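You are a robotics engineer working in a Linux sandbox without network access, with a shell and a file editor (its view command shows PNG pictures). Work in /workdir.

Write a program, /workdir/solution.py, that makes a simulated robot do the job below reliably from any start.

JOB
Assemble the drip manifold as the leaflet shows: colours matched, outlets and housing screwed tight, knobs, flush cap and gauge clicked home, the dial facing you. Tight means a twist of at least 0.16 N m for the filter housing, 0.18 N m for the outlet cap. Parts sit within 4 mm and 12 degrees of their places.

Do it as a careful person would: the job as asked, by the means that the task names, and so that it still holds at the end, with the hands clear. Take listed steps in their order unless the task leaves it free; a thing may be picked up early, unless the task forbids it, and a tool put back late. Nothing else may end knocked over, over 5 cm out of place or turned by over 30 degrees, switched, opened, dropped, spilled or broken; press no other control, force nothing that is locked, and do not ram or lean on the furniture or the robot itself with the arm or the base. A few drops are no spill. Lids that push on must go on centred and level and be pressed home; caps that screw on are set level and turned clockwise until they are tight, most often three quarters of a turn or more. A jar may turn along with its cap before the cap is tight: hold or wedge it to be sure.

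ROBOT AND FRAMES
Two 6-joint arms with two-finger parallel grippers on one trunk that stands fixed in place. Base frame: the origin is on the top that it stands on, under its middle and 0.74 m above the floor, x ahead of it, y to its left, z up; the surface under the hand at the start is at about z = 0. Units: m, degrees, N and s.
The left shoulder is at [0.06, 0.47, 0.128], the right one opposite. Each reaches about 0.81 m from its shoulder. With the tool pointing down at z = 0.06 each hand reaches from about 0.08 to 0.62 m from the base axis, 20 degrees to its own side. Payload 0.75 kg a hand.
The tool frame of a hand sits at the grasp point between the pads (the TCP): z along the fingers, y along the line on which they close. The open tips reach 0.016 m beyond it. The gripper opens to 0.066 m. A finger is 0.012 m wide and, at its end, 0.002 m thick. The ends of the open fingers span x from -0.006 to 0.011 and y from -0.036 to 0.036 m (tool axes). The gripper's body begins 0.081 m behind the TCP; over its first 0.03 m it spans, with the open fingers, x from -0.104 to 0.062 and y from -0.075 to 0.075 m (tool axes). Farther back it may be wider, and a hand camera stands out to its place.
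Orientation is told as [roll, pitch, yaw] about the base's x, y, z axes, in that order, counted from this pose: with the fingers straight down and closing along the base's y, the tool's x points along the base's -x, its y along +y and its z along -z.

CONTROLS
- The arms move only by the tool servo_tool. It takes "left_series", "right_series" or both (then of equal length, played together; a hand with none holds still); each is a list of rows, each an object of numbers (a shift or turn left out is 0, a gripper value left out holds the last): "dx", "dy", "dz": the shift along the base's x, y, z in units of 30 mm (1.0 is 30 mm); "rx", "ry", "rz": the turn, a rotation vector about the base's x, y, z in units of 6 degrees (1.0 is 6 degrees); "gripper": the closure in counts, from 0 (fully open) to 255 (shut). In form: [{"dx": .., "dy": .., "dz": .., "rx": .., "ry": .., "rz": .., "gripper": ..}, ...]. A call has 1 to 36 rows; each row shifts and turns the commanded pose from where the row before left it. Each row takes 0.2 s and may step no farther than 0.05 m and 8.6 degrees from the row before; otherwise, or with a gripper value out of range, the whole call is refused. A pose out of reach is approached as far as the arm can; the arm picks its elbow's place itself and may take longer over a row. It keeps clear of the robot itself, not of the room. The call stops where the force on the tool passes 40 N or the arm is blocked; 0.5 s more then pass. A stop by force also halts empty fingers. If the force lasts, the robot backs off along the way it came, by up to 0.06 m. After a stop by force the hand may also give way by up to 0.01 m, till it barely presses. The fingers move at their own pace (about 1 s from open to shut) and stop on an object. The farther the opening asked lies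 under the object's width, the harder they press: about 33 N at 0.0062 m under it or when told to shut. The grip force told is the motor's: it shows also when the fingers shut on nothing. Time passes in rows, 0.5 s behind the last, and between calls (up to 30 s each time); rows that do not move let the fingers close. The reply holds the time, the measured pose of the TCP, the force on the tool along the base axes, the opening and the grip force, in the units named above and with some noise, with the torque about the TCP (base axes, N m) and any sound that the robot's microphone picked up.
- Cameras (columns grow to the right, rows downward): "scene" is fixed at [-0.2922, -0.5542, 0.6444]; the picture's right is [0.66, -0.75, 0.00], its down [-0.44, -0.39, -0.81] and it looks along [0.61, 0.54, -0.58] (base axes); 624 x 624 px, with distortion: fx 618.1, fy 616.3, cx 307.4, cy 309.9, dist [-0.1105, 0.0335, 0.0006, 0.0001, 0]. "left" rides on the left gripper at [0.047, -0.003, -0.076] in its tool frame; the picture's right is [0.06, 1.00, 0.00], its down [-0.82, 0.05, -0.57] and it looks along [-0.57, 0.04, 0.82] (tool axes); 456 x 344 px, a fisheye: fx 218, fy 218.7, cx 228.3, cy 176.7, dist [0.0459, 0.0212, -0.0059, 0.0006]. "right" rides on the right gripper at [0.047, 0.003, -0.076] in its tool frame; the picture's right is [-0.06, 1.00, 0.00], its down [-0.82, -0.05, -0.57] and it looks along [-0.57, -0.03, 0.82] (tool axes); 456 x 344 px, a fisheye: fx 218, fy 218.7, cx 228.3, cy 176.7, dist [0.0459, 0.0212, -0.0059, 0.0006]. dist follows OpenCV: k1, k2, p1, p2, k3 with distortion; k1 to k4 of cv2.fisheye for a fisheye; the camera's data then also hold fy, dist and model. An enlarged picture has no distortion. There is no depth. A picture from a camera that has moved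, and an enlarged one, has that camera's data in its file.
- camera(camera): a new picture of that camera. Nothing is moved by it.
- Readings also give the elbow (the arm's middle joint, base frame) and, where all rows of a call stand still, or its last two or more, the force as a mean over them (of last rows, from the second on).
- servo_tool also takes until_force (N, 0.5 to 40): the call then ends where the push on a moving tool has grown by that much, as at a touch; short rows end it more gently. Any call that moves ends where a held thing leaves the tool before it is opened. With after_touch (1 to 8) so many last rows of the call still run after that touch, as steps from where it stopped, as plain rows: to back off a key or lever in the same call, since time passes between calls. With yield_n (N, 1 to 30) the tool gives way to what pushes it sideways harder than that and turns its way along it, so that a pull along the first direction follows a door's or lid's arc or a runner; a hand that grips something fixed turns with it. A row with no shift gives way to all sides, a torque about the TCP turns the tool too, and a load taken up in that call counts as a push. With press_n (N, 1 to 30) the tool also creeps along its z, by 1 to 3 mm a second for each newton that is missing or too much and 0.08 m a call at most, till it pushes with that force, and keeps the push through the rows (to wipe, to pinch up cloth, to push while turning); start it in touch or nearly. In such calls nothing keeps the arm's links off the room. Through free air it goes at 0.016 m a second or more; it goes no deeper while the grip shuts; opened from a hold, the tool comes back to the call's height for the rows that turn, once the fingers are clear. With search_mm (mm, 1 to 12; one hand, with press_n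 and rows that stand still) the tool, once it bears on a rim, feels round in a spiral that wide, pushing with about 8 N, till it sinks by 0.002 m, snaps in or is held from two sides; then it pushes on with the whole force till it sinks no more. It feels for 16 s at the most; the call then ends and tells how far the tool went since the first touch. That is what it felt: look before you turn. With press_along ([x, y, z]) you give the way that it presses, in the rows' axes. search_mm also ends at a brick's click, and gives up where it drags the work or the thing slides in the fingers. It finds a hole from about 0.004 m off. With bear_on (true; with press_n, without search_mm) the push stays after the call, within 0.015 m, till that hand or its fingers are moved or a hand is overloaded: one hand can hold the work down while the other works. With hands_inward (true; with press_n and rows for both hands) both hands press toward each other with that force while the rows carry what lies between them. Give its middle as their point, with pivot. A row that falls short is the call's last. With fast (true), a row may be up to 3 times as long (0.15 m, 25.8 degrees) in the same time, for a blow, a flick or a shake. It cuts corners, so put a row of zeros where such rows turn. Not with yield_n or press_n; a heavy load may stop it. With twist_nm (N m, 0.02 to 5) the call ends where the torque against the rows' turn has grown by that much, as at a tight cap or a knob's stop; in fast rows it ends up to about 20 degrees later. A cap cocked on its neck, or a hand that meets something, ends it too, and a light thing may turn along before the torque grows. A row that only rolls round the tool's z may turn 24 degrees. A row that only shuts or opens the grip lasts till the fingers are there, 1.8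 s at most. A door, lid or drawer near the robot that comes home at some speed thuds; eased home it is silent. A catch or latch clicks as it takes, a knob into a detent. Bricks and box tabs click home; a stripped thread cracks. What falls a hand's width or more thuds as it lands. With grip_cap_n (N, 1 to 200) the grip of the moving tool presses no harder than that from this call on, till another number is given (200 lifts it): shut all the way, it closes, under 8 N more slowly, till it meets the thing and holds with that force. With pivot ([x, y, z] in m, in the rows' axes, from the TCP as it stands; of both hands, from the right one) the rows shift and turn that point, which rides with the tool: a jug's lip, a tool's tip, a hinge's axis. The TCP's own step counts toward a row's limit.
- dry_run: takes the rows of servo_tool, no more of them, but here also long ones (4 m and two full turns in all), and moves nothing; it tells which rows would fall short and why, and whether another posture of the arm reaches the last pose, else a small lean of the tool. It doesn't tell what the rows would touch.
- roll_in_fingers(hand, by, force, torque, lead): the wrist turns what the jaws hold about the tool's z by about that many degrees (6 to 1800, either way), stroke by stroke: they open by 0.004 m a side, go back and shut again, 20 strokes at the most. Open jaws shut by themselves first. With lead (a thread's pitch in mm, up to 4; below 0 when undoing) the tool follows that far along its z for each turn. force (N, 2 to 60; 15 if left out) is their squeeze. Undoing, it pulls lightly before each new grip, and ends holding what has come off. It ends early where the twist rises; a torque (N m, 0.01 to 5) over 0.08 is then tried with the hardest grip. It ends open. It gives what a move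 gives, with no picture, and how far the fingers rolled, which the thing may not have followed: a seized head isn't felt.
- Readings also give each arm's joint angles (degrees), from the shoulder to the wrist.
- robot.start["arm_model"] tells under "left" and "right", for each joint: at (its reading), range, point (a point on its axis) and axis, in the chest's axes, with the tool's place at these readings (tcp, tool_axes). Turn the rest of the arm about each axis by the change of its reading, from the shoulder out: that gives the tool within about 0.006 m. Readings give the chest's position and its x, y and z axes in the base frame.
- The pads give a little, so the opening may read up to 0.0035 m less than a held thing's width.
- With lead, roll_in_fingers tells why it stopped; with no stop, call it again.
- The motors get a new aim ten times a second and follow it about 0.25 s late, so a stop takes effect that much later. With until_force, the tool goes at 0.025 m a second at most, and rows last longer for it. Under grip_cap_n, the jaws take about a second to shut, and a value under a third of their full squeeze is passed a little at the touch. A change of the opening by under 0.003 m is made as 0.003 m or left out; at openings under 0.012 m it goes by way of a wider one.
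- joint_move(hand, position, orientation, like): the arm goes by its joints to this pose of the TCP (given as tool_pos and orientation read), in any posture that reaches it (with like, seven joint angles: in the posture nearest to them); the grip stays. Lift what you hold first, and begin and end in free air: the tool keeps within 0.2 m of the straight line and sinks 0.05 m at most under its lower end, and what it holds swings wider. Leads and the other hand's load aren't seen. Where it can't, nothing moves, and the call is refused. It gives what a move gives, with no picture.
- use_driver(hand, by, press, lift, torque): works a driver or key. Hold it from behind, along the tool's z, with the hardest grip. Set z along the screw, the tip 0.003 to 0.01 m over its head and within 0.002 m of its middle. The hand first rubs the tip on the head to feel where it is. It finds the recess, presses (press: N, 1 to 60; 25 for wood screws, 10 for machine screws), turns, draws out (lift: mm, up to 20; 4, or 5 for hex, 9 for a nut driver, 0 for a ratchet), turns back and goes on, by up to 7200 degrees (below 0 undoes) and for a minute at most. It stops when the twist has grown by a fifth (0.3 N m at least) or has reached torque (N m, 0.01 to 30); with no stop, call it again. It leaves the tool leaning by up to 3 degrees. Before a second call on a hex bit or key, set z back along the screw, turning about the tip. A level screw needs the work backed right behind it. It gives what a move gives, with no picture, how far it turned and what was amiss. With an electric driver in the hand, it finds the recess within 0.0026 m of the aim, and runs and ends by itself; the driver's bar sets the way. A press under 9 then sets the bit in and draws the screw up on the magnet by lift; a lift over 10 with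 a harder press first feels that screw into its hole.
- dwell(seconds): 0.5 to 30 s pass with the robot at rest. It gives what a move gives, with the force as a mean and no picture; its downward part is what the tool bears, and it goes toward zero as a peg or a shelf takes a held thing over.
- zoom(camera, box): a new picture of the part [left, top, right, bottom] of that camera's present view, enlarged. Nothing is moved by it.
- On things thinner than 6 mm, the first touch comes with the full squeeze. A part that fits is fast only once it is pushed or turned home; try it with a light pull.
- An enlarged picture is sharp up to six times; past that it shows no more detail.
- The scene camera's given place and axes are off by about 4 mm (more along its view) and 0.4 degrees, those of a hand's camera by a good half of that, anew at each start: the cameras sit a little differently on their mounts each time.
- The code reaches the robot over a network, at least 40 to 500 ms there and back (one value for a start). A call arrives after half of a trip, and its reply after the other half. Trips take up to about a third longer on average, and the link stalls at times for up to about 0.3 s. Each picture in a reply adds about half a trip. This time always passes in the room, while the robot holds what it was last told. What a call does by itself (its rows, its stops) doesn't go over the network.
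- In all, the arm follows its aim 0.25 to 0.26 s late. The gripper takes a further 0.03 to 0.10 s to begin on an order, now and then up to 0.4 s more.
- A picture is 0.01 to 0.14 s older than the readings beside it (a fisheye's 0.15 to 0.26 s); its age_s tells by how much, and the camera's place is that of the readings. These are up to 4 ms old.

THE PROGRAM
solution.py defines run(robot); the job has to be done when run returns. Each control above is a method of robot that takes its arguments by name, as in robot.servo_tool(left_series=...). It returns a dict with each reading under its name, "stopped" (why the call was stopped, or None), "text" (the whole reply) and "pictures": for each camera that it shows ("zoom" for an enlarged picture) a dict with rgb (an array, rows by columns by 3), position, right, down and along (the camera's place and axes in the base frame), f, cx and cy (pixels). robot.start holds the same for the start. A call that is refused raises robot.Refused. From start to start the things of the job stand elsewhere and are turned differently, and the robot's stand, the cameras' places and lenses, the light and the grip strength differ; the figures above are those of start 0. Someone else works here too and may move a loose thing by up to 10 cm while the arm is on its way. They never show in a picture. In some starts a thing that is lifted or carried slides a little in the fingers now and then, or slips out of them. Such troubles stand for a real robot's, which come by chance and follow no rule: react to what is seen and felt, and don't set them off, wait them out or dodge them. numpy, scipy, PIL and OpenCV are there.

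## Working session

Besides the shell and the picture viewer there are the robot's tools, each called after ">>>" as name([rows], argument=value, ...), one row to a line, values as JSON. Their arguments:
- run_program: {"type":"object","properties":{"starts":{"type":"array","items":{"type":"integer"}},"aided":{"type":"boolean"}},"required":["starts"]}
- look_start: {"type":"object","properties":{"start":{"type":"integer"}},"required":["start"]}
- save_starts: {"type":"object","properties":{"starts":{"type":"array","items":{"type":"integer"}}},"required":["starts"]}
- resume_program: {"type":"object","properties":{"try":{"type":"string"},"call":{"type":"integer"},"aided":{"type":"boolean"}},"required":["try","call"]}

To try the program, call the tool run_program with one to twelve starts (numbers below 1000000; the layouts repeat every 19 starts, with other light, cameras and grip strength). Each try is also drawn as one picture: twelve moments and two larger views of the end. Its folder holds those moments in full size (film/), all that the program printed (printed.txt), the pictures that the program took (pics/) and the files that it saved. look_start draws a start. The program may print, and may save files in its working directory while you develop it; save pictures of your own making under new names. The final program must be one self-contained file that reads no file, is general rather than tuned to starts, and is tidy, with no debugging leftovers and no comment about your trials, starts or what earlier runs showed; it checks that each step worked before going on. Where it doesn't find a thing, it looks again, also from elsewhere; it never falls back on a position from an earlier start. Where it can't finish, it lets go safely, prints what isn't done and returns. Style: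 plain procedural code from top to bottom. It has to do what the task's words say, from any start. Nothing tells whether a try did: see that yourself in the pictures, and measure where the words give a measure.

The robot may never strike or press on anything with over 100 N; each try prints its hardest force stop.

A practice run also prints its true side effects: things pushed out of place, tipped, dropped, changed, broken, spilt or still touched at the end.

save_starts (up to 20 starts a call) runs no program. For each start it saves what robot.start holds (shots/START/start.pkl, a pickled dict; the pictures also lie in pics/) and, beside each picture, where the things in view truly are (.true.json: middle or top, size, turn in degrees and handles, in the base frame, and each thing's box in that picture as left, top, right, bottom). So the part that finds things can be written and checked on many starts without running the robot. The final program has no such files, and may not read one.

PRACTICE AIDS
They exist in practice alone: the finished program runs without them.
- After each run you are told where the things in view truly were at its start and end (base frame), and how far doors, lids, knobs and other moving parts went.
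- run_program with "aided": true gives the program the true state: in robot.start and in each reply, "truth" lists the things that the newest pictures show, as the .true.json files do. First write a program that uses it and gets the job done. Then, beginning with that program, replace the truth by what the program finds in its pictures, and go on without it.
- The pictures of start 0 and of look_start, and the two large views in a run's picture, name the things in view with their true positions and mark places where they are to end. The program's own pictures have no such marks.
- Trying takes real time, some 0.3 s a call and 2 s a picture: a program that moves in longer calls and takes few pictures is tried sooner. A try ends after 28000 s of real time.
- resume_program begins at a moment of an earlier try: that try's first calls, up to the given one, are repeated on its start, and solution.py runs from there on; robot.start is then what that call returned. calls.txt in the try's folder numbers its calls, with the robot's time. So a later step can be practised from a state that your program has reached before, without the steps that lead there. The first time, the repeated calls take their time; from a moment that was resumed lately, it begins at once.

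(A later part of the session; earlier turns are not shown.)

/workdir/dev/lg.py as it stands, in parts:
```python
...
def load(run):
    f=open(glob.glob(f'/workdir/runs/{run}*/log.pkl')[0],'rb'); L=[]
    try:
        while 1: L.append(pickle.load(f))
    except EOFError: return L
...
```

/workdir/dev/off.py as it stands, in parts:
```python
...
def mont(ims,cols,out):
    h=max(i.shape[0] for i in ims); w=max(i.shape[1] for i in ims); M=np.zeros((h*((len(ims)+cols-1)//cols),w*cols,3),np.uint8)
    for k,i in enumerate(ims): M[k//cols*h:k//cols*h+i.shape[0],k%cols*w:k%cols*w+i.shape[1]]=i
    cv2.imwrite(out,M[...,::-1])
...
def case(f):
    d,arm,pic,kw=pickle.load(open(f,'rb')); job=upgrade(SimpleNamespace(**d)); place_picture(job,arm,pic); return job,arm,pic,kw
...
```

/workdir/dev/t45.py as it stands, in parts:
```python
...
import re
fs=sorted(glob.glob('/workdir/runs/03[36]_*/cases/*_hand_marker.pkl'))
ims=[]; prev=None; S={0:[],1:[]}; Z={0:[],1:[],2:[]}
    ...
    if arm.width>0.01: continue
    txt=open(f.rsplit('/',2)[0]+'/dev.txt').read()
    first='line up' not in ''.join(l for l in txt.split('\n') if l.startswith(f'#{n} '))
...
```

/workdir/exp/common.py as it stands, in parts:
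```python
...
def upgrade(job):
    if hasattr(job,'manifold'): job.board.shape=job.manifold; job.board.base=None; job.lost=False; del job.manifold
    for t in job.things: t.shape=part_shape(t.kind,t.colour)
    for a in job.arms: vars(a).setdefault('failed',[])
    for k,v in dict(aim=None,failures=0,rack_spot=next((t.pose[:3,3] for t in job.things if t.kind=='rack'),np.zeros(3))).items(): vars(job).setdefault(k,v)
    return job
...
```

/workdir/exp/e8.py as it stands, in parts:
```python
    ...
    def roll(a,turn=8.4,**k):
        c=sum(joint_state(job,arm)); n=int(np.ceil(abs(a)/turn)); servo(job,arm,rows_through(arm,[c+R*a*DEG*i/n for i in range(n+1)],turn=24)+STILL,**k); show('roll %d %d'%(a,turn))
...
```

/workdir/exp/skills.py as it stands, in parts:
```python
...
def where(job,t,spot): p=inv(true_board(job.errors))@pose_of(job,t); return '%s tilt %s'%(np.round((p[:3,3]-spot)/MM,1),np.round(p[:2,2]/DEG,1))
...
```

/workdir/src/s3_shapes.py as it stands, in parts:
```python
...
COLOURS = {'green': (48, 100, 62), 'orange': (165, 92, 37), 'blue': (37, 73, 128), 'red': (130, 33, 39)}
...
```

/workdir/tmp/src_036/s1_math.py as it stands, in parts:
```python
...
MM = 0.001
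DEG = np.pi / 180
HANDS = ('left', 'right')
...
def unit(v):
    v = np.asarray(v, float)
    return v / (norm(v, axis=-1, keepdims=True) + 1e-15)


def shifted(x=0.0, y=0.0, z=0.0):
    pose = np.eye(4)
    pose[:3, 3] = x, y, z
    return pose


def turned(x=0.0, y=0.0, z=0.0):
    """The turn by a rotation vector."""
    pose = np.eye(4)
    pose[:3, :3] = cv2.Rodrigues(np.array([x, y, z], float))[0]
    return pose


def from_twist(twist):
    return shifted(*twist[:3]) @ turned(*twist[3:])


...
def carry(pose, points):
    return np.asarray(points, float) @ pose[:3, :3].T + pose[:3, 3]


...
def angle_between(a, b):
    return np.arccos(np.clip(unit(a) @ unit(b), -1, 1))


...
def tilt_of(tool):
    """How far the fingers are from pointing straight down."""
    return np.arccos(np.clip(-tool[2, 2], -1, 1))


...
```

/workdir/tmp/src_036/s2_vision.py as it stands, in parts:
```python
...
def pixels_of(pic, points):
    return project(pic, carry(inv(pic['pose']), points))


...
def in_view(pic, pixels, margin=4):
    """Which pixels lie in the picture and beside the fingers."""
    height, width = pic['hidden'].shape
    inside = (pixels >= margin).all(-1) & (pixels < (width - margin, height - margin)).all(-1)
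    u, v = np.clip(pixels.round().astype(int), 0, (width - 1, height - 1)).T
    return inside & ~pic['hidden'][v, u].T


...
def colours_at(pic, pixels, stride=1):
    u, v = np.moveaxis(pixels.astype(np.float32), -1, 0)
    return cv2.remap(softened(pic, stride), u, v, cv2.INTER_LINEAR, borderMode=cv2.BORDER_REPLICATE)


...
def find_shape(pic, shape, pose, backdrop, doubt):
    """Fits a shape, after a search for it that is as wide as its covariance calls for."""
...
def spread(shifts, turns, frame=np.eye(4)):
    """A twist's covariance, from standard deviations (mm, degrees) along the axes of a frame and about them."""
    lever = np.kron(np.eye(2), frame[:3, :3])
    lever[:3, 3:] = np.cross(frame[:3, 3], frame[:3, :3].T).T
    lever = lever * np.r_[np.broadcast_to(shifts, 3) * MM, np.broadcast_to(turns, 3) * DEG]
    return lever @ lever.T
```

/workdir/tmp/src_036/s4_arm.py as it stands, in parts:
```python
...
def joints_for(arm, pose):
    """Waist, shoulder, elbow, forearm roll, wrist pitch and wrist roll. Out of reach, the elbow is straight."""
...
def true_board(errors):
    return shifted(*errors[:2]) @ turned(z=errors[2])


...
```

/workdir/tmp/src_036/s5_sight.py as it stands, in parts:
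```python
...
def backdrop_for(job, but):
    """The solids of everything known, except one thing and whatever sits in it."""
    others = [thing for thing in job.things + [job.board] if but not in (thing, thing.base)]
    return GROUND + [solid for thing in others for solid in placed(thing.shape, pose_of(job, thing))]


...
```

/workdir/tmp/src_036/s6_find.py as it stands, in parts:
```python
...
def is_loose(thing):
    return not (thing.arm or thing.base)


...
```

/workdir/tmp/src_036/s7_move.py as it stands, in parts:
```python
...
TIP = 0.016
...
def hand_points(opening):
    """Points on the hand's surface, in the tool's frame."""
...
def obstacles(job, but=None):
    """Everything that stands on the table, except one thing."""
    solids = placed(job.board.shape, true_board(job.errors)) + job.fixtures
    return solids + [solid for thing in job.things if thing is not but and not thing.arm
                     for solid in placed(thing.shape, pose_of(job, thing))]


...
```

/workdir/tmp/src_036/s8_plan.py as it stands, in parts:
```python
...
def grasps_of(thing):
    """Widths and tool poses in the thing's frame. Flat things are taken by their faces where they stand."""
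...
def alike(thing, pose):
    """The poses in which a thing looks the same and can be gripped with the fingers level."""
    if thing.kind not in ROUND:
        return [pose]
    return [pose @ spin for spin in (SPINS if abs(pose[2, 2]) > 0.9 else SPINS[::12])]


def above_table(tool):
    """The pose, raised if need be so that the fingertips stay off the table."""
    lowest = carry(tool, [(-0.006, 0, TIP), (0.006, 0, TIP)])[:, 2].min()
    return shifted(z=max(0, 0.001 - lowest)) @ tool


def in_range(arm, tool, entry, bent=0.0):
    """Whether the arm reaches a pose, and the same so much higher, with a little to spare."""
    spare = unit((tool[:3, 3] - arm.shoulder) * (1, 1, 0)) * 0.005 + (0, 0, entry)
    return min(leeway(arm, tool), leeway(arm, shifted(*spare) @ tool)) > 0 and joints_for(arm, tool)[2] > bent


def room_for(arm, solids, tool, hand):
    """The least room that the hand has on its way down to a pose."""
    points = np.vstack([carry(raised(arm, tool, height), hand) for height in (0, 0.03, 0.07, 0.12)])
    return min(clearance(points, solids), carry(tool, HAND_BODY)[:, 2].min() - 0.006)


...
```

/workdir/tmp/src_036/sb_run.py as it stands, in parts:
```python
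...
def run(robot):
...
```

View /workdir/tmp/m.png

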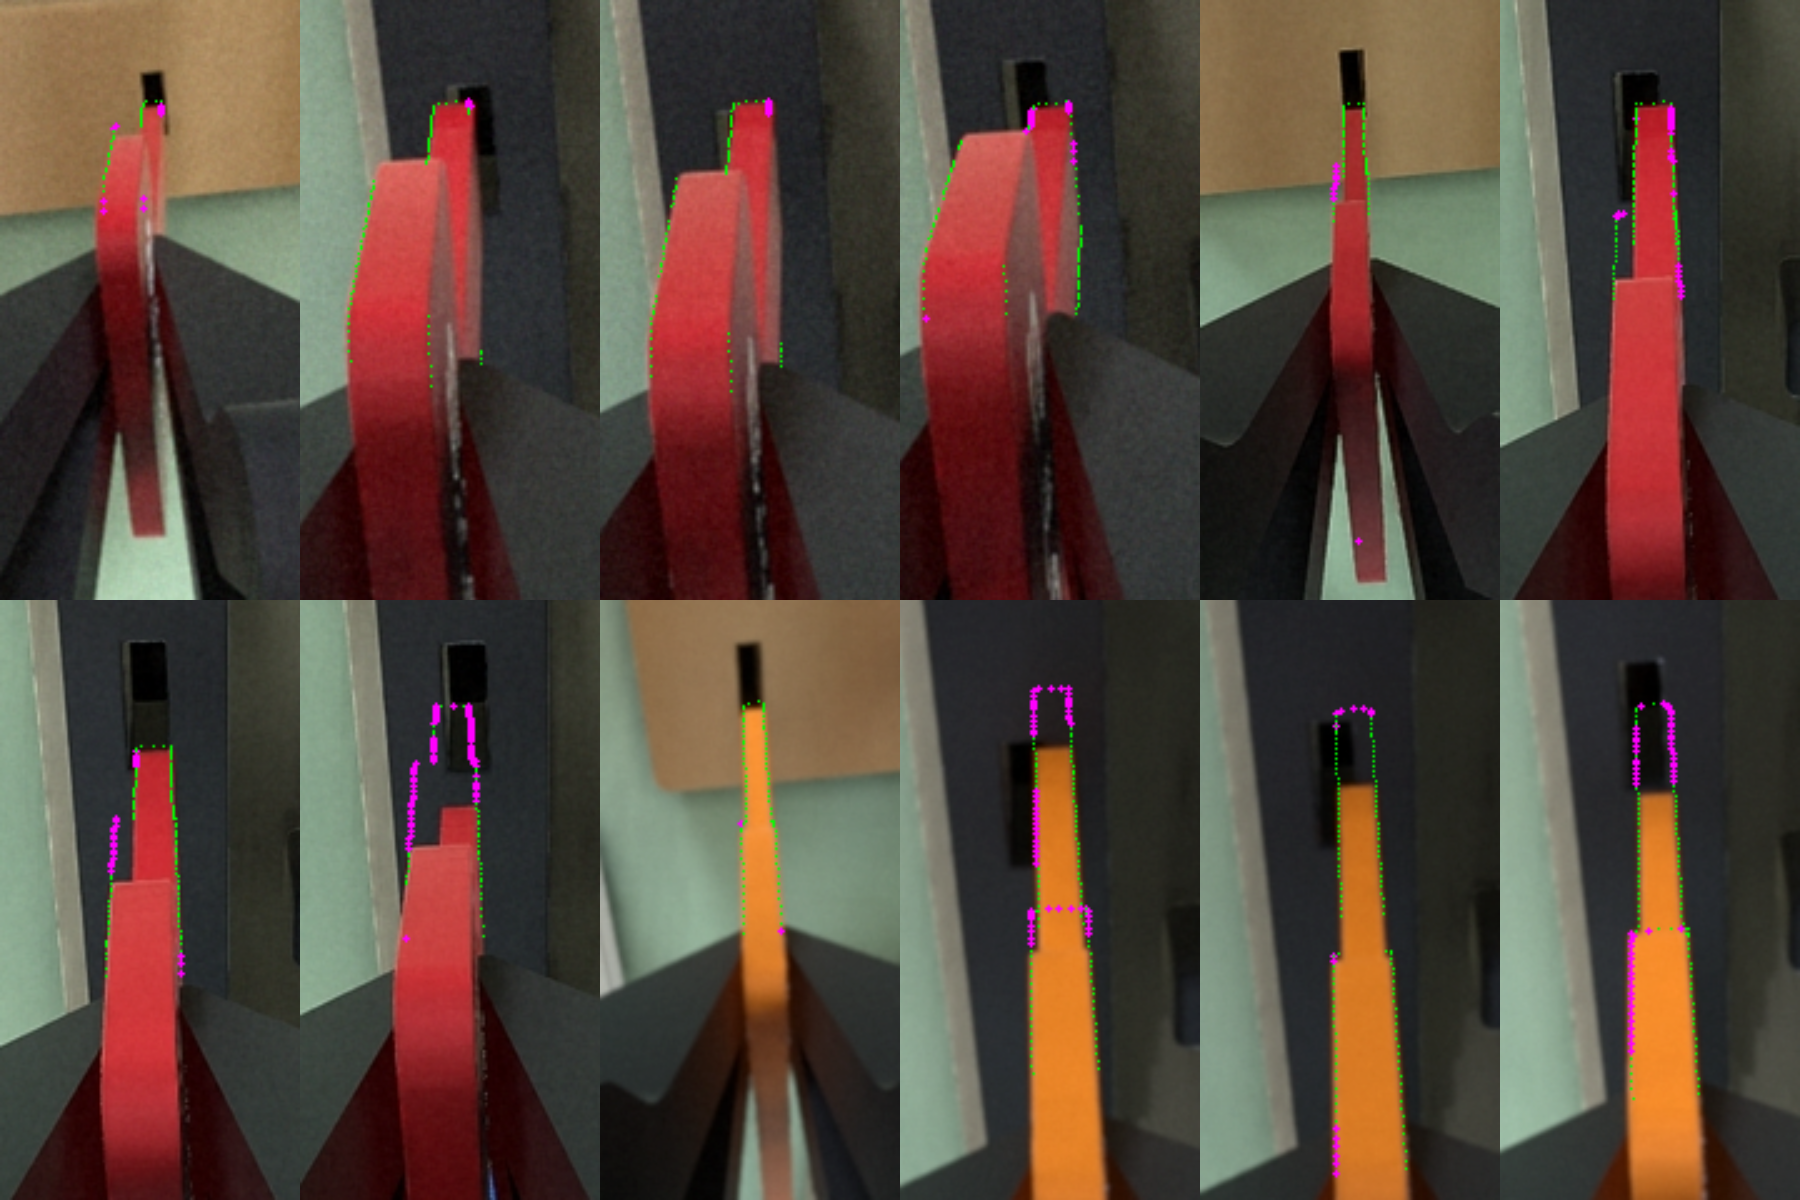

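```bash
cd /workdir; cat > dev/t47.py <<'E'
from off import *
import re
def swing_seen(arm, pic):
    thing, angles = arm.held, np.arange(-20, 20, 0.1) * DEG
    corner = max((0, -0.007, 0), (0, 0.007, 0), key=lambda point: carry(thing.pose, point)[0])
    swings = [shifted(z=TIP) @ turned(y=angle) @ shifted(z=-TIP) for angle in angles]
    pixels = pixels_of(pic, carry(pic['tool'], [carry(swing @ thing.pose, corner) for swing in swings]))
    tint = np.array(COLOURS[thing.colour])
    amount = colours_at(pic, pixels[None])[0] @ unit(tint - tint.mean())
    drop = (np.roll(amount, 4) - np.roll(amount, -4)) * in_view(pic, pixels) * np.exp(-(angles / (15 * DEG)) ** 2)
    k=drop[4:-4].argmax()+4
    return swings[k], angles[k]/DEG, drop[k], pixels[k], np.max(np.where(abs(np.arange(400)-k)>12,drop,0)[4:-4])
fs=sorted(glob.glob('/workdir/runs/03[36]_*/cases/*_hand_marker.pkl'))
ims=[]
for f in fs:
    job,arm,pic,kw=case(f); thing=arm.held; n=int(f.split('/')[-1][:4]); run=f.split('/')[-3]
    if arm.width>0.01: continue
    txt=open(f.rsplit('/',2)[0]+'/dev.txt').read()
    first='line up' not in ''.join(l for l in txt.split('\n') if l.startswith(f'#{n} '))
    if first: pose=nominal=thing.pose
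    thing.pose=pose
    doubt=spread((.02,0.7,.02),(0.3,.01,0.3),inv(pose)@shifted(z=TIP)); bd=backdrop_for(job,thing)
    fit=find_shape(pic,thing.shape,pic['tool']@pose,bd,doubt); thing.pose=pose@from_twist(fit.twist)
    sw,a,d,px,second=swing_seen(arm,pic); pose=sw@thing.pose
    print(run[2:],n,'L' if first else ' ',round(tilt_of(pic['tool'])/DEG),(inv(nominal)@pose)[:3,3]*1e3,'a %.1f drop %.0f second %.0f match %.2f'%(a,d,second,fit.match))
    im=np.clip(pic['rgb']*1.3,0,255).astype(np.uint8); u,v=px.round().astype(int); im[v,u-12:u-5]=255; im[v,u+5:u+12]=255
    im=np.pad(im,((40,60),(30,30),(0,0))); im=cv2.resize(im[v:v+100,u:u+60],None,fx=1.5,fy=1.5); cv2.putText(im,run[-2:]+' %d'%n,(0,10),0,.4,(255,255,0)); ims.append(im)
mont(ims,20,'/workdir/tmp/m.png')
E
cd dev; python t47.py | awk '{print}' | tail -132 | cut -c1-90
```

```text
3_start22 777 L 37 [0.76 4.95 0.12] a -3.4 drop 27 second 2 match 0.81
3_start22 781   35 [0.65 4.37 0.09] a 0.4 drop 28 second 1 match 0.90
3_start22 800 L 22 [0.34 3.79 0.11] a -2.7 drop 34 second 9 match 0.90
3_start22 804   21 [0.2  3.65 0.1 ] a 0.1 drop 56 second 2 match 0.81
3_start22 823 L 9 [0.12 2.36 0.03] a -1.7 drop 35 second 14 match 0.94
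3_start22 827   6 [-0.01  2.22  0.02] a 0.1 drop 41 second 2 match 0.94
3_start22 859 L 6 [0.64 4.9  0.13] a -3.6 drop 31 second 7 match 0.86
3_start22 863   1 [0.4  5.04 0.13] a -0.1 drop 59 second 3 match 0.79
3_start29 853 L 37 [-0.61  5.44  0.11] a -3.8 drop 26 second 2 match 0.76
3_start29 857   35 [-0.44  4.87  0.08] a 0.4 drop 26 second 2 match 0.89
3_start29 875 L 22 [-0.66  3.62  0.07] a -2.6 drop 34 second 9 match 0.82
3_start29 879   21 [-0.29  3.48  0.06] a 0.1 drop 66 second 2 match 0.67
3_start29 896 L 8 [-0.72  2.59  0.06] a -1.9 drop 37 second 18 match 0.95
3_start29 900   6 [-0.49  2.18  0.04] a 0.3 drop 46 second 2 match 0.84
3_start29 919 L 5 [-0.78  5.57  0.08] a -4.1 drop 36 second 5 match 0.62
3_start29 923   1 [-0.83  5.57  0.08] a 0.0 drop 64 second 2 match 0.52
3_start29 927   1 [-0.85  5.44  0.08] a 0.1 drop 68 second 2 match 0.51
3_start31 801 L 32 [-0.78  1.93  0.02] a -1.4 drop 24 second 2 match 0.89
3_start31 805   30 [-0.77  1.37  0.01] a 0.4 drop 28 second 1 match 0.75
3_start31 809   29 [-0.73  1.51  0.01] a -0.1 drop 30 second 1 match 0.87
3_start31 836 L 4 [ -0.03 -24.79   4.39] a 18.1 drop 4 second 4 match 0.28
3_start31 840   0 [ -0.42 -21.6    3.36] a -2.4 drop 1 second 1 match 0.09
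3_start31 849   1 [ -0.36 -21.33   3.28] a -0.2 drop 1 second 1 match 0.14
3_start31 861   1 [ -0.33 -25.58   4.67] a 3.2 drop 1 second 1 match 0.20
3_start32 826 L 37 [0.37 5.23 0.17] a -3.7 drop 28 second 2 match 0.80
3_start32 830   35 [0.37 4.81 0.14] a 0.3 drop 33 second 2 match 0.89
3_start32 834   35 [0.31 4.67 0.13] a 0.1 drop 33 second 2 match 0.91
3_start32 854 L 22 [0.75 3.76 0.11] a -2.7 drop 51 second 7 match 0.85
3_start32 858   21 [0.34 3.62 0.1 ] a 0.1 drop 72 second 4 match 0.76
3_start32 878 L 8 [0.32 2.77 0.04] a -2.0 drop 43 second 15 match 0.90
3_start32 882   6 [0.32 2.5  0.03] a 0.2 drop 55 second 3 match 0.85
3_start32 907 L 5 [0.12 5.39 0.11] a -3.9 drop 55 second 8 match 0.88
3_start32 911   1 [-0.25  5.25  0.1 ] a 0.1 drop 84 second 2 match 0.74
6_start33 773 L 36 [-1.33  3.36  0.04] a -2.3 drop 32 second 2 match 0.87
6_start33 777   36 [-1.31  3.07  0.03] a 0.2 drop 29 second 1 match 0.86
6_start33 781   37 [-1.27  3.07  0.03] a 0.0 drop 31 second 2 match 0.87
6_start33 798 L 22 [-1.55  2.2   0.02] a -1.6 drop 45 second 10 match 0.93
6_start33 802   20 [-2.01  2.2   0.03] a 0.0 drop 78 second 3 match 0.60
6_start33 822 L 9 [-1.23  1.41 -0.03] a -1.0 drop 37 second 20 match 0.96
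6_start33 826   7 [-1.42  0.84 -0.02] a 0.4 drop 50 second 3 match 0.87
6_start33 847 L 5 [-0.7   3.03 -0.05] a -2.2 drop 41 second 5 match 0.74
6_start33 851   1 [-0.92  2.89 -0.05] a 0.1 drop 81 second 3 match 0.65
6_start33 855   0 [-1.01  3.03 -0.05] a -0.1 drop 76 second 3 match 0.60
6_start34 831 L 51 [-0.44  8.04  0.19] a -5.5 drop 28 second 1 match 0.63
6_start34 835   49 [0.47 7.6  0.16] a 0.3 drop 33 second 1 match 0.64
6_start34 868 L 37 [-0.59  5.89  0.09] a -4.2 drop 42 second 9 match 0.75
6_start34 872   36 [0.16 5.62 0.07] a 0.2 drop 80 second 3 match 0.66
6_start34 896 L 22 [-0.58  4.11  0.13] a -2.9 drop 56 second 15 match 0.82
6_start34 900   20 [0.04 3.97 0.12] a 0.1 drop 55 second 2 match 0.72
6_start34 904   23 [0.   3.83 0.11] a 0.1 drop 56 second 2 match 0.72
6_start34 922 L 8 [-0.11  8.45  0.36] a -6.2 drop 30 second 10 match 0.68
6_start34 926   8 [-0.21  8.31  0.35] a 0.1 drop 68 second 3 match 0.64
6_start36 754 L 45 [-1.04  5.48  0.1 ] a -3.8 drop 28 second 3 match 0.65
6_start36 758   42 [-0.64  1.01 -0.01] a 3.1 drop 27 second 2 match 0.78
6_start36 778 L 22 [-0.9   3.42  0.1 ] a -2.4 drop 44 second 11 match 0.72
6_start36 782   20 [-0.35  3.13  0.08] a 0.2 drop 64 second 4 match 0.79
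6_start36 804 L 7 [-0.45  2.9   0.01] a -2.1 drop 35 second 20 match 0.90
6_start36 808   6 [ 0.32  2.21 -0.  ] a 0.5 drop 61 second 3 match 0.73
6_start36 829 L 4 [-1.29  4.84  0.12] a -3.5 drop 40 second 6 match 0.60
6_start36 833   1 [-1.53  4.85  0.12] a 0.0 drop 79 second 2 match 0.47
6_start36 845   3 [-1.21  3.88  0.07] a 0.7 drop 75 second 2 match 0.49
6_start36 859   3 [-0.95  9.78  0.55] a -4.3 drop 67 second 1 match 0.27
6_start36 874 L 5 [-0.59 -4.61  0.02] a 3.5 drop 34 second 7 match 0.61
6_start36 928 L 0 [-0.41  0.82  0.03] a -0.6 drop 42 second 7 match 1.00
6_start36 932   1 [ 0.18 -2.33 -0.03] a 2.3 drop 72 second 2 match 0.77
6_start39 717 L 22 [-0.67  3.15  0.01] a -2.2 drop 25 second 2 match 0.88
6_start39 721   21 [-0.77  2.58 -0.  ] a 0.4 drop 33 second 1 match 0.84
6_start39 725   22 [-0.89  2.58  0.  ] a 0.0 drop 35 second 1 match 0.93
6_start39 744 L 4 [-0.61  4.14  0.14] a -3.0 drop 39 second 6 match 0.81
6_start39 748   0 [-0.54  4.42  0.15] a -0.2 drop 68 second 7 match 0.78
6_start39 759   1 [-0.49  3.04  0.08] a 1.0 drop 79 second 4 match 0.87
6_start39 779 L 4 [-0.36  2.92  0.01] a -2.1 drop 28 second 17 match 0.87
6_start39 783   0 [-0.56  3.06  0.02] a -0.1 drop 64 second 2 match 0.48
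6_start39 805 L 3 [-0.82  3.79  0.09] a -2.8 drop 33 second 7 match 0.62
6_start39 809   1 [-0.72  3.93  0.1 ] a -0.1 drop 62 second 4 match 0.39
6_start40 729 L 37 [-0.36  4.33  0.04] a -3.0 drop 29 second 2 match 0.79
6_start40 733   36 [-0.26  3.75  0.02] a 0.4 drop 36 second 1 match 0.83
6_start40 754 L 22 [-0.38  2.67  0.02] a -1.9 drop 39 second 13 match 0.85
6_start40 758   21 [0.15 2.52 0.02] a 0.1 drop 77 second 4 match 0.62
6_start40 762   23 [0.26 2.52 0.02] a 0.0 drop 80 second 3 match 0.69
6_start40 780 L 9 [-1.08  1.95 -0.02] a -1.4 drop 41 second 13 match 0.97
6_start40 784   6 [-1.06  1.53 -0.02] a 0.3 drop 65 second 2 match 0.85
6_start40 803 L 5 [-0.85  3.54  0.09] a -2.6 drop 40 second 10 match 0.83
6_start40 807   1 [-1.75  3.81  0.11] a -0.2 drop 73 second 3 match 0.70
6_start40 811   2 [-1.63  3.68  0.1 ] a 0.1 drop 71 second 2 match 0.75
6_start42 811 L 44 [-0.22  5.51  0.07] a -3.8 drop 28 second 2 match 0.78
6_start42 815   42 [-0.22  5.22  0.06] a 0.2 drop 32 second 1 match 0.83
6_start42 835 L 29 [0.07 3.65 0.11] a -2.6 drop 39 second 11 match 0.81
6_start42 839   29 [0.02 3.23 0.09] a 0.3 drop 85 second 3 match 0.51
6_start42 859 L 15 [-0.51  2.7   0.05] a -2.0 drop 43 second 10 match 0.90
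6_start42 863   15 [-0.48  2.7   0.05] a 0.0 drop 65 second 1 match 0.78
6_start42 895 L 5 [0.1  4.15 0.07] a -3.0 drop 38 second 7 match 0.89
6_start42 899   1 [-0.27  4.01  0.07] a 0.1 drop 80 second 3 match 0.75
6_start43 786 L 52 [-0.75  6.47  0.27] a -4.4 drop 32 second 1 match 0.82
6_start43 790   52 [-0.53  6.47  0.27] a 0.0 drop 39 second 1 match 0.90
6_start43 809 L 37 [-0.64  4.83 -0.  ] a -3.4 drop 43 second 13 match 0.79
6_start43 813   36 [-0.22  4.69 -0.01] a 0.1 drop 85 second 2 match 0.67
6_start43 833 L 23 [-0.63  3.15  0.03] a -2.2 drop 72 second 19 match 0.87
6_start43 837   21 [-0.44  3.15  0.03] a 0.0 drop 54 second 3 match 0.90
6_start43 841   23 [-0.4   3.01  0.03] a 0.1 drop 61 second 2 match 0.90
6_start43 862 L 9 [-0.91  6.19  0.29] a -4.6 drop 34 second 4 match 0.86
6_start43 866   6 [-0.82  6.19  0.29] a 0.0 drop 76 second 2 match 0.58
6_start43 877   7 [-1.4  11.41  0.94] a -3.9 drop 64 second 2 match 0.65
6_start43 890   6 [-1.75 21.29  3.16] a -7.5 drop 54 second 3 match 0.35
6_start43 904 L 5 [-0.27 18.8   2.4 ] a -14.7 drop 15 second 3 match 0.28
6_start44 698 L 37 [0.26 2.77 0.03] a -1.9 drop 28 second 2 match 0.88
6_start44 702   36 [0.29 2.19 0.02] a 0.4 drop 33 second 1 match 0.68
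6_start44 726 L 16 [0.21 0.83 0.01] a -0.6 drop 49 second 8 match 0.99
6_start44 730   15 [-0.32  0.97  0.01] a -0.1 drop 57 second 5 match 0.74
6_start44 741   15 [-0.19  4.71  0.15] a -2.7 drop 58 second 3 match 0.54
6_start44 754   16 [-0.13  9.82  0.63] a -3.7 drop 60 second 3 match 0.69
6_start44 768 L 16 [-0.04 26.9   3.2 ] a -19.6 drop 2 second 0 match 0.27
6_start44 825 L 5 [ 0.13  1.09 -0.  ] a -0.8 drop 29 second 12 match 0.94
6_start44 829   0 [-0.11  2.18  0.01] a -0.8 drop 40 second 7 match 0.61
6_start44 850 L 4 [-0.05  1.5  -0.01] a -1.1 drop 25 second 8 match 0.76
6_start44 854   2 [-0.36  1.64 -0.02] a -0.1 drop 56 second 4 match 0.91
6_start44 864   1 [-0.65  2.59 -0.01] a -0.7 drop 60 second 4 match 0.78
6_start50 750 L 22 [0.2  4.08 0.04] a -2.9 drop 23 second 3 match 0.81
6_start50 754   20 [-0.07  3.8   0.03] a 0.2 drop 31 second 1 match 0.89
6_start50 775 L 8 [0.52 3.03 0.09] a -2.2 drop 44 second 10 match 0.92
6_start50 779   6 [0.47 3.03 0.09] a 0.0 drop 74 second 3 match 0.66
6_start50 783   5 [0.47 3.03 0.09] a 0.0 drop 77 second 3 match 0.75
6_start50 803 L 6 [0.7  3.48 0.1 ] a -2.5 drop 38 second 16 match 0.88
6_start50 807   0 [0.15 3.34 0.09] a 0.1 drop 68 second 2 match 0.68
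6_start50 811   1 [0.11 3.48 0.1 ] a -0.1 drop 51 second 4 match 0.68
6_start50 829 L 5 [1.11 5.57 0.15] a -4.1 drop 26 second 8 match 0.67
6_start50 833   0 [0.63 5.57 0.15] a 0.0 drop 65 second 2 match 0.72
```

View /workdir/tmp/m.png

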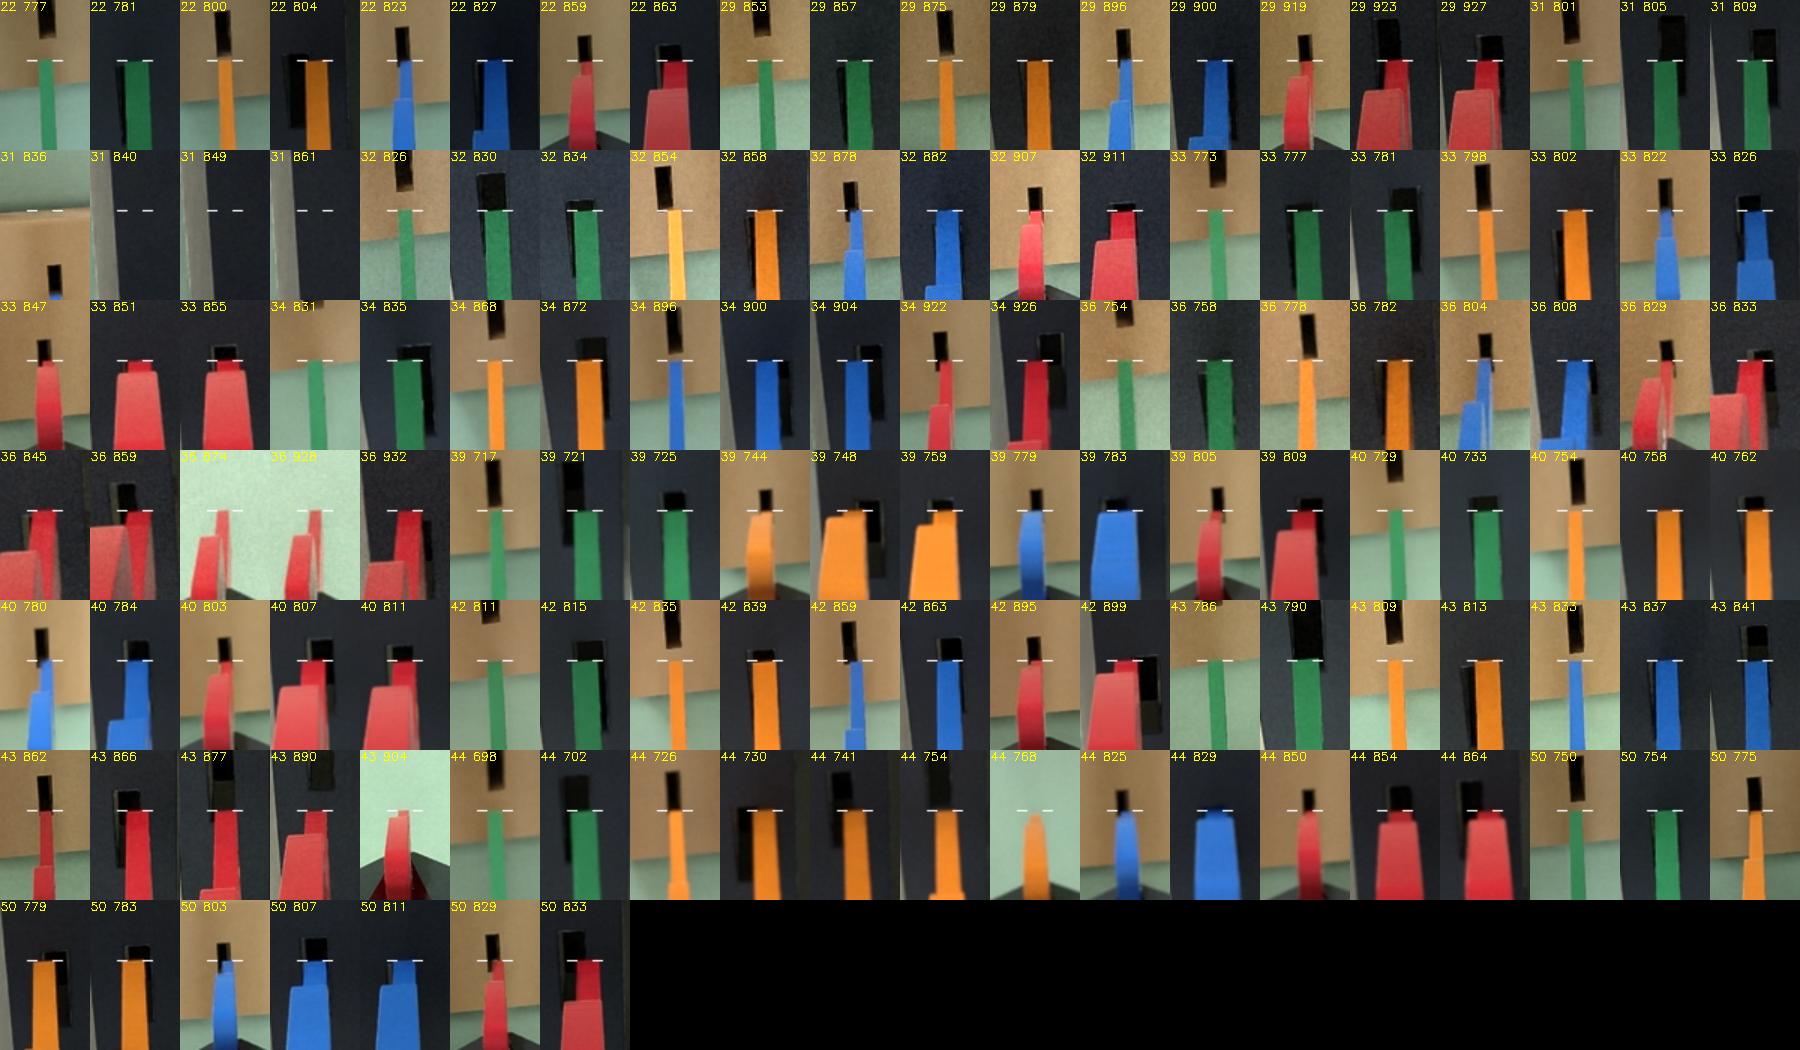

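```bash
cd /workdir; cat dev/t32.py | head -12; cat > dev/t48.py <<'E'
from off import *
import re
def log(d):
    f=open(d+'/log.pkl','rb'); out=[]
    while True:
        try: out.append(pickle.load(f))
        except EOFError: return out
F=[]
for d in sorted(glob.glob('/workdir/runs/036_*')):
    L=log(d); txt=open(d+'/dev.txt').read().split('\n'); kind=None
    for l in txt:
        m=re.match(r'#(\d+) CHECKPOINT STEP \d+ (.*) t \d',l)
        if m: kind=m.group(2)
        m=re.match(r'#(\d+) check',l)
        if m and kind in('cap','housing'):
            n,kw,r=L[int(m.group(1))+1]
            h=[h for h in HANDS if h+'_series' in kw]
            if h: F.append((r[h[0]+'_ft_force'][2],kind))
print(np.sort([f for f,k in F]))
E
cd dev; python t48.py
```

```text
from off import *
import collections
def log(d):
    f=open(f'/workdir/runs/{d}/log.pkl','rb'); L=[]
    while True:
        try: L.append(pickle.load(f))
        except EOFError: return L
if __name__=='__main__':
  for d in sorted(glob.glob('/workdir/runs/03[23]_*')):
    d=d.split('/')[-1]; L=log(d); arms={h:new_arm(dict(L[0][2],pictures={h:dict(L[0][2]['pictures'][h],rgb=np.zeros((344,456,3)))}),h) for h in HANDS}
    for n,(name,kw,r) in enumerate(L):
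        ks=[k for k in r if 'reach' in k or 'short' in k]
[-9.6 -9.4 -9.1 -9.1 -8.7 -8.5 -8.5 -8.4 -8.3 -8.2 -8.2 -8.1 -8.1 -8.  -7.9 -7.9 -7.9 -7.9 -7.9 -7.8 -7.8 -7.8 -7.8 -7.7 -7.7 -7.7 -7.7 -7.7 -7.6 -7.6 -7.6 -7.5 -7.5 -7.4 -7.3 -7.2 -7.2 -7.2 -7.2 -7.1 -7.1 -7.1 -7.1
 -7.  -7.  -6.9 -6.9 -6.9 -6.8 -6.7 -6.7 -6.6 -6.5 -6.4 -6.3 -6.2 -5.7 -5.1 -4.4]
```

```bash
cd /workdir; cat dev/t37.py; grep -A12 "STEP 13" runs/036_start35/dev.txt | cut -c1-200; grep -A22 "STEP 13" runs/036_start36/dev.txt | cut -c1-160 | grep -v board;  grep -A16 "STEP 13" runs/036_start40/dev.txt | cut -c1-160| grep -v board
```

```text
from off import *
job=upgrade(SimpleNamespace(**pickle.load(open('/workdir/runs/033_start25/cp/813.pkl','rb')))); job.fixtures=own_parts(job)+job.fixtures[7:]
for t in job.things:
    if is_loose(t): print(t.kind,t.pose[:3,3],t.pose[:3,2],round(t.trust,2))
t=[t for t in job.things if t.kind=='screen'][0]; print(true_board(job.errors)[:3,3])
solids=obstacles(job,t)
for w,g in grasps_of(t):
  for fr in alike(t,t.pose):
    tool=above_table(fr@g)
    if tilt_of(tool)<67*DEG: print('%.0f'%(tilt_of(tool)/DEG),'axis %.0f'%(angle_between(tool[:3,2],-fr[:3,2])/DEG),[(in_range(a,tool,.02),round(room_for(a,solids,tool,hand_points(w+.012))/MM)) for a in job.arms])
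#573 CHECKPOINT STEP 13 housing t 2478 cpu 53
#573 TROUBLE there is no way to take the housing
#573 CHECKPOINT trouble t 2482 cpu 56
#575 TROUBLE there is no way to take the housing
#575 CHECKPOINT trouble t 2491 cpu 59
#577 board left match 0.65 24 surprise 0.09 move [-0.09 -0.03 -0.09] [ 0.    0.01 -0.  ]
#577 things  rack[ 0.34 -0.37]/1/1.78  stand[0.27 0.2 ]/0/1.06  gauge[0.31 0.44]/90/1.02  housing[0.17 0.34]/96/1.10  flush cap[0.39 0.3 ]/0/0.95  gauge[0.4  0.56]/90/0.76  gauge[0.54 0.56]/90/0.72
#577 TROUBLE there is no way to take the housing
#577 CHECKPOINT trouble t 2504 cpu 63
#577 TROUBLE there is no way to take the housing
#577 CHECKPOINT trouble t 2508 cpu 67
#579 board left match 0.64 42 surprise 0.44 move [-0.23 -0.35  0.06] [-0.03  0.01 -0.02]
#579 things  rack[ 0.34 -0.37]/1/1.78  stand[0.27 0.2 ]/0/1.06  gauge[0.31 0.44]/90/1.02  housing[0.17 0.34]/96/1.09  flush cap[0.39 0.3 ]/0/0.95  gauge[0.4  0.56]/90/0.76  gauge[0.54 0.56]/90/0.72
#608 CHECKPOINT STEP 13 housing t 2444 cpu 53
#608 TROUBLE there is no way to take the housing
#608 CHECKPOINT trouble t 2447 cpu 56
#612 gone knob [ 0.36  0.38 -0.  ]
#612 gone cap [0.63 0.27 0.  ]
#612 things  rack[ 0.39 -0.37]/1/1.75  stand[0.27 0.19]/0/1.15  gauge[0.31 0.38]/90/1.02  flush cap[0.13 0.15]/0/0.93  housing[0.59 0.24]/96/0.59  cap[-0.05 -0.
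#614 things  rack[ 0.39 -0.37]/1/1.75  stand[0.27 0.19]/0/1.15  gauge[0.31 0.38]/90/1.02  flush cap[0.13 0.15]/0/0.93  housing[0.59 0.24]/96/0.59  cap[-0.05 -0.
#616 things  rack[ 0.39 -0.37]/1/1.75  stand[0.27 0.19]/0/1.15  gauge[0.31 0.38]/90/1.02  flush cap[0.13 0.15]/0/0.93  housing[0.59 0.24]/96/0.59  cap[-0.05 -0.
#618 things  rack[ 0.39 -0.37]/1/1.75  stand[0.27 0.19]/0/1.15  gauge[0.31 0.38]/90/1.02  flush cap[0.13 0.15]/0/0.93  housing[0.59 0.24]/96/0.88  cap[-0.05 -0.
#618 TAKE None housing left [0.59 0.24 0.03] cost 23.54 tilts 43.50 52.50 room 12.00 t 1327.70
#621 look 0.90 likeness 0.94 1.00
#621 miss [ -2.06  -2.11 -62.74] [-0.06 -0.12  6.1 ]
#623 look 0.78 likeness 0.94 1.00
#623 miss [-0.98  0.16  0.53] [-0.03 -0.01 -0.04]
#624 shut t 1338.80 F [-1.33 -0.4   4.68] T [ 0.23 -0.13  0.16] open 44.90 33.20
#626 in hand [ 1.18  0.02 -1.07 -0.18 -0.07  0.16] match 0.74 133
#629 in hand [ 1.46  0.04 -0.71 -0.16 -0.05  0.14] match 0.80 105
#631 down [-0.29 -0.03  2.12] t 1356.00 F [ 4.3 -6.  10.8] T [ 0.23 -0.16 -0.2 ] open 44.90 32.60
#634 TAKE None housing left [ 0.22 -0.    0.  ] cost 0.49 tilts 0.00 0.00 room 12.00 t 1360.10
#579 CHECKPOINT STEP 13 housing t 2293 cpu 52
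#579 TROUBLE there is no way to take the housing
#579 CHECKPOINT trouble t 2296 cpu 55
#581 TROUBLE there is no way to take the housing
#581 CHECKPOINT trouble t 2305 cpu 58
#583 gone cap [ 0.55  0.32 -0.  ]
#583 things  rack[ 0.39 -0.35]/1/1.71  stand[0.27 0.2 ]/0/1.03  gauge[0.19 0.08]/90/1.05  housing[0.52 0.26]/96/0.40  flush cap[0.1  0.32]/0/0.85
#585 things  rack[ 0.39 -0.35]/1/1.71  stand[0.27 0.2 ]/0/1.03  gauge[0.19 0.08]/90/1.05  housing[0.52 0.26]/96/0.40  flush cap[0.1  0.32]/0/0.85
#587 things  rack[ 0.39 -0.35]/1/1.71  stand[0.27 0.2 ]/0/1.03  gauge[0.19 0.08]/90/1.05  housing[0.52 0.26]/96/0.40  flush cap[0.1  0.32]/0/0.85
#589 things  rack[ 0.39 -0.35]/1/1.71  stand[0.27 0.2 ]/0/1.03  gauge[0.19 0.08]/90/1.05  housing[0.52 0.26]/96/0.99  flush cap[0.1  0.32]/0/0.85
#589 TAKE None housing left [0.52 0.26 0.03] cost 23.66 tilts 43.50 52.50 room 12.00 t 1114.70
#592 look 0.90 likeness 0.95 1.00
#592 miss [  1.74  -3.92 -59.11] [-0.11 -0.04 -1.33]
```

```bash
cd /workdir; cat > dev/t49.py <<'E'
from off import *
job=upgrade(SimpleNamespace(**pickle.load(open('/workdir/runs/036_start35/cp/573.pkl','rb'))))
for t in job.things:
    if is_loose(t): print(t.kind,t.pose[:3,3],t.pose[:3,2],round(t.trust,2))
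t=[t for t in job.things if t.kind=='housing'][0]; print(true_board(job.errors)[:3,3])
solids=obstacles(job,t)
for w,g in grasps_of(t):
  for fr in alike(t,t.pose):
    tool=above_table(fr@g)
    if tilt_of(tool)<67*DEG: print('%.0f'%(tilt_of(tool)/DEG),'axis %.0f'%(angle_between(tool[:3,2],-fr[:3,2])/DEG),[(in_range(a,tool,.02),round(room_for(a,solids,tool,hand_points(w+.012))/MM),(joints_for(a,tool)/DEG).round()) for a in job.arms])
E
cd dev; python t49.py | sed 's/array//g; s/np.//g'; cd ..; ls runs/036_start35/film;  grep "TAKE.*housing" runs/036_*/dev.txt | cut -c1-140
```

```text
rack [ 0.34 -0.37  0.  ] [-0.01 -0.    1.  ] 1.78
stand [0.27 0.2  0.  ] [0. 0. 1.] 1.06
gauge [0.31 0.44 0.01] [ 0.17 -0.98  0.  ] 1.02
housing [0.17 0.34 0.03] [ 0.53  0.84 -0.1 ] 0.75
flush cap [0.39 0.3  0.  ] [0. 0. 1.] 0.95
gauge [0.4  0.56 0.01] [-0.3  -0.95  0.  ] 0.76
gauge [0.54 0.56 0.01] [-0.46 -0.89  0.  ] 0.72
[0.44 0.01 0.  ]
17 axis 112 [(True_, -10, ([-57.,  -8., 140.,  18.,  56.,  55.])), (False_, -10, ([  83.,   83.,    0.,   -7.,   82., -155.]))]
9 axis 105 [(True_, -11, ([-48., -11., 141.,  11.,  53.,  68.])), (False_, -11, ([  82.,   83.,    0.,   -4.,   89., -156.]))]
2 axis 97 [(True_, -11, ([-39., -13., 142.,   2.,  51.,  82.])), (False_, -11, ([  81.,   83.,    0.,   -1.,   96., -156.]))]
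6 axis 90 [(True_, -11, ([-29., -13., 142.,  -8.,  52.,  98.])), (False_, -11, ([  81.,   83.,    0.,    2.,  103., -157.]))]
14 axis 82 [(True_, -11, ([-20., -11., 142., -16.,  54., 113.])), (False_, -11, ([  80.,   83.,    0.,    5.,  109., -156.]))]
21 axis 75 [(True_, -11, ([-11.,  -8., 141., -24.,  57., 126.])), (False_, -11, ([  79.,   84.,    0.,    8.,  115., -156.]))]
29 axis 68 [(True_, -11, ([ -4.,  -3., 141., -29.,  60., 137.])), (False_, -11, ([  79.,   85.,    0.,   12.,  121., -155.]))]
36 axis 60 [(True_, -9, ([  2.,   2., 139., -32.,  65., 146.])), (False_, -9, ([  78.,   86.,    0.,   15.,  127., -154.]))]
44 axis 53 [(True_, -5, ([  7.,   9., 138., -35.,  69., 153.])), (False_, -5, ([  78.,   87.,    0.,   19.,  133., -152.]))]
51 axis 45 [(True_, -1, ([ 10.,  15., 136., -37.,  73., 159.])), (False_, -1, ([  77.,   88.,    0.,   24.,  139., -149.]))]
58 axis 38 [(True_, 2, ([ 13.,  22., 134., -38.,  77., 163.])), (False_, 2, ([  77.,   90.,    0.,   29.,  144., -145.]))]
66 axis 30 [(True_, -4, ([ 15.,  29., 132., -38.,  80., 167.])), (False_, -4, ([  77.,   91.,    0.,   36.,  149., -140.]))]
66 axis 30 [(True_, -35, ([ 15.,  29., 132., -38.,  80., -13.])), (False_, -35, ([ 77.,  91.,   0.,  36., 149.,  40.]))]
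58 axis 38 [(True_, -17, ([ 13.,  22., 134., -38.,  77., -17.])), (False_, -17, ([ 77.,  90.,   0.,  29., 144.,  35.]))]
51 axis 45 [(True_, -1, ([ 10.,  15., 136., -37.,  73., -21.])), (False_, -1, ([ 77.,  88.,   0.,  24., 139.,  31.]))]
44 axis 53 [(True_, -5, ([  7.,   9., 138., -35.,  69., -27.])), (False_, -5, ([ 78.,  87.,   0.,  19., 133.,  28.]))]
36 axis 60 [(True_, -9, ([  2.,   2., 139., -32.,  65., -34.])), (False_, -9, ([ 78.,  86.,   0.,  15., 127.,  26.]))]
29 axis 68 [(True_, -11, ([ -4.,  -3., 141., -29.,  60., -43.])), (False_, -11, ([ 79.,  85.,   0.,  12., 121.,  25.]))]
21 axis 75 [(True_, -11, ([-11.,  -8., 141., -24.,  57., -54.])), (False_, -11, ([ 79.,  84.,   0.,   8., 115.,  24.]))]
14 axis 83 [(True_, -11, ([-20., -11., 142., -16.,  54., -67.])), (False_, -11, ([ 80.,  83.,   0.,   5., 109.,  24.]))]
6 axis 90 [(True_, -11, ([-29., -13., 142.,  -8.,  52., -82.])), (False_, -11, ([ 81.,  83.,   0.,   2., 103.,  23.]))]
2 axis 97 [(True_, -11, ([-39., -13., 142.,   2.,  51., -98.])), (False_, -11, ([81., 83.,  0., -1., 96., 24.]))]
9 axis 105 [(True_, -11, ([ -48.,  -11.,  141.,   11.,   53., -112.])), (False_, -11, ([82., 83.,  0., -4., 89., 24.]))]
16 axis 112 [(True_, -10, ([ -57.,   -8.,  140.,   18.,   56., -125.])), (False_, -10, ([83., 83.,  0., -7., 82., 25.]))]
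00_0s.png
01_36s.png
02_93s.png
03_145s.png
04_207s.png
05_327s.png
06_454s.png
07_703s.png
08_826s.png
09_975s.png
10_1209s.png
11_1407s.png
runs/036_start33/dev.txt:#615 TAKE None housing left [0.09 0.11 0.03] cost 22.77 tilts 43.50 52.50 room 12.00 t 1405.50
runs/036_start33/dev.txt:#632 TAKE None housing left [0.1 0.1 0. ] cost 0.51 tilts 0.00 0.00 room 12.00 t 1442.30
runs/036_start34/dev.txt:#681 TAKE None housing left [0.47 0.3  0.03] cost 23.14 tilts 43.50 52.50 room 12.00 t 1436.10
runs/036_start34/dev.txt:#696 TAKE None housing left [0.48 0.32 0.  ] cost 0.53 tilts 0.00 0.00 room 12.00 t 1466.40
runs/036_start36/dev.txt:#618 TAKE None housing left [0.59 0.24 0.03] cost 23.54 tilts 43.50 52.50 room 12.00 t 1327.70
runs/036_start36/dev.txt:#634 TAKE None housing left [ 0.22 -0.    0.  ] cost 0.49 tilts 0.00 0.00 room 12.00 t 1360.10
runs/036_start37/dev.txt:#634 TAKE None housing left [0.39 0.49 0.03] cost 23.17 tilts 43.50 52.50 room 12.00 t 1183.50
runs/036_start37/dev.txt:#649 TAKE None housing left [0.4 0.4 0. ] cost 0.52 tilts 0.00 0.00 room 12.00 t 1208.80
runs/036_start38/dev.txt:#559 TAKE None housing left [0.42 0.36 0.03] cost 23.62 tilts 36.00 60.00 room 12.00 t 1293.90
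runs/036_start38/dev.txt:#574 TAKE None housing left [0.42 0.36 0.  ] cost 0.49 tilts 0.00 0.00 room 12.00 t 1325.30
runs/036_start39/dev.txt:#569 TAKE None housing left [0.36 0.36 0.03] cost 23.76 tilts 43.50 52.50 room 12.00 t 1085.50
runs/036_start39/dev.txt:#586 TAKE None housing left [0.36 0.36 0.  ] cost 0.54 tilts 0.00 0.00 room 12.00 t 1115.70
runs/036_start40/dev.txt:#589 TAKE None housing left [0.52 0.26 0.03] cost 23.66 tilts 43.50 52.50 room 12.00 t 1114.70
runs/036_start40/dev.txt:#605 TAKE None housing left [0.22 0.   0.  ] cost 0.49 tilts 0.00 0.00 room 12.00 t 1146.20
runs/036_start42/dev.txt:#630 TAKE None housing left [0.33 0.37 0.03] cost 22.54 tilts 43.50 52.50 room 12.00 t 1175.10
runs/036_start42/dev.txt:#645 TAKE None housing left [0.32 0.36 0.  ] cost 0.53 tilts 0.00 0.00 room 12.00 t 1200.40
runs/036_start43/dev.txt:#643 TAKE None housing left [0.14 0.21 0.03] cost 23.58 tilts 43.50 52.50 room 12.00 t 1188.80
runs/036_start43/dev.txt:#659 TAKE None housing left [0.14 0.22 0.  ] cost 0.50 tilts 0.00 0.00 room 12.00 t 1217.90
runs/036_start44/dev.txt:#547 TAKE None housing left [0.23 0.45 0.03] cost 24.46 tilts 36.00 60.00 room 12.00 t 1115.20
runs/036_start44/dev.txt:#563 TAKE None housing left [0.3 0.4 0. ] cost 0.47 tilts 0.00 0.00 room 12.00 t 1148.20
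runs/036_start50/dev.txt:#552 TAKE None housing left [0.24 0.01 0.03] cost 24.97 tilts 36.00 60.00 room 12.00 t 1094.70
runs/036_start50/dev.txt:#556 TAKE None housing left [0.21 0.02 0.03] cost 26.99 tilts 36.00 60.00 room 12.00 t 1103.80
runs/036_start50/dev.txt:#572 TAKE None housing left [0.2  0.02 0.  ] cost 4.48 tilts 15.00 15.00 room 12.00 t 1132.30
```

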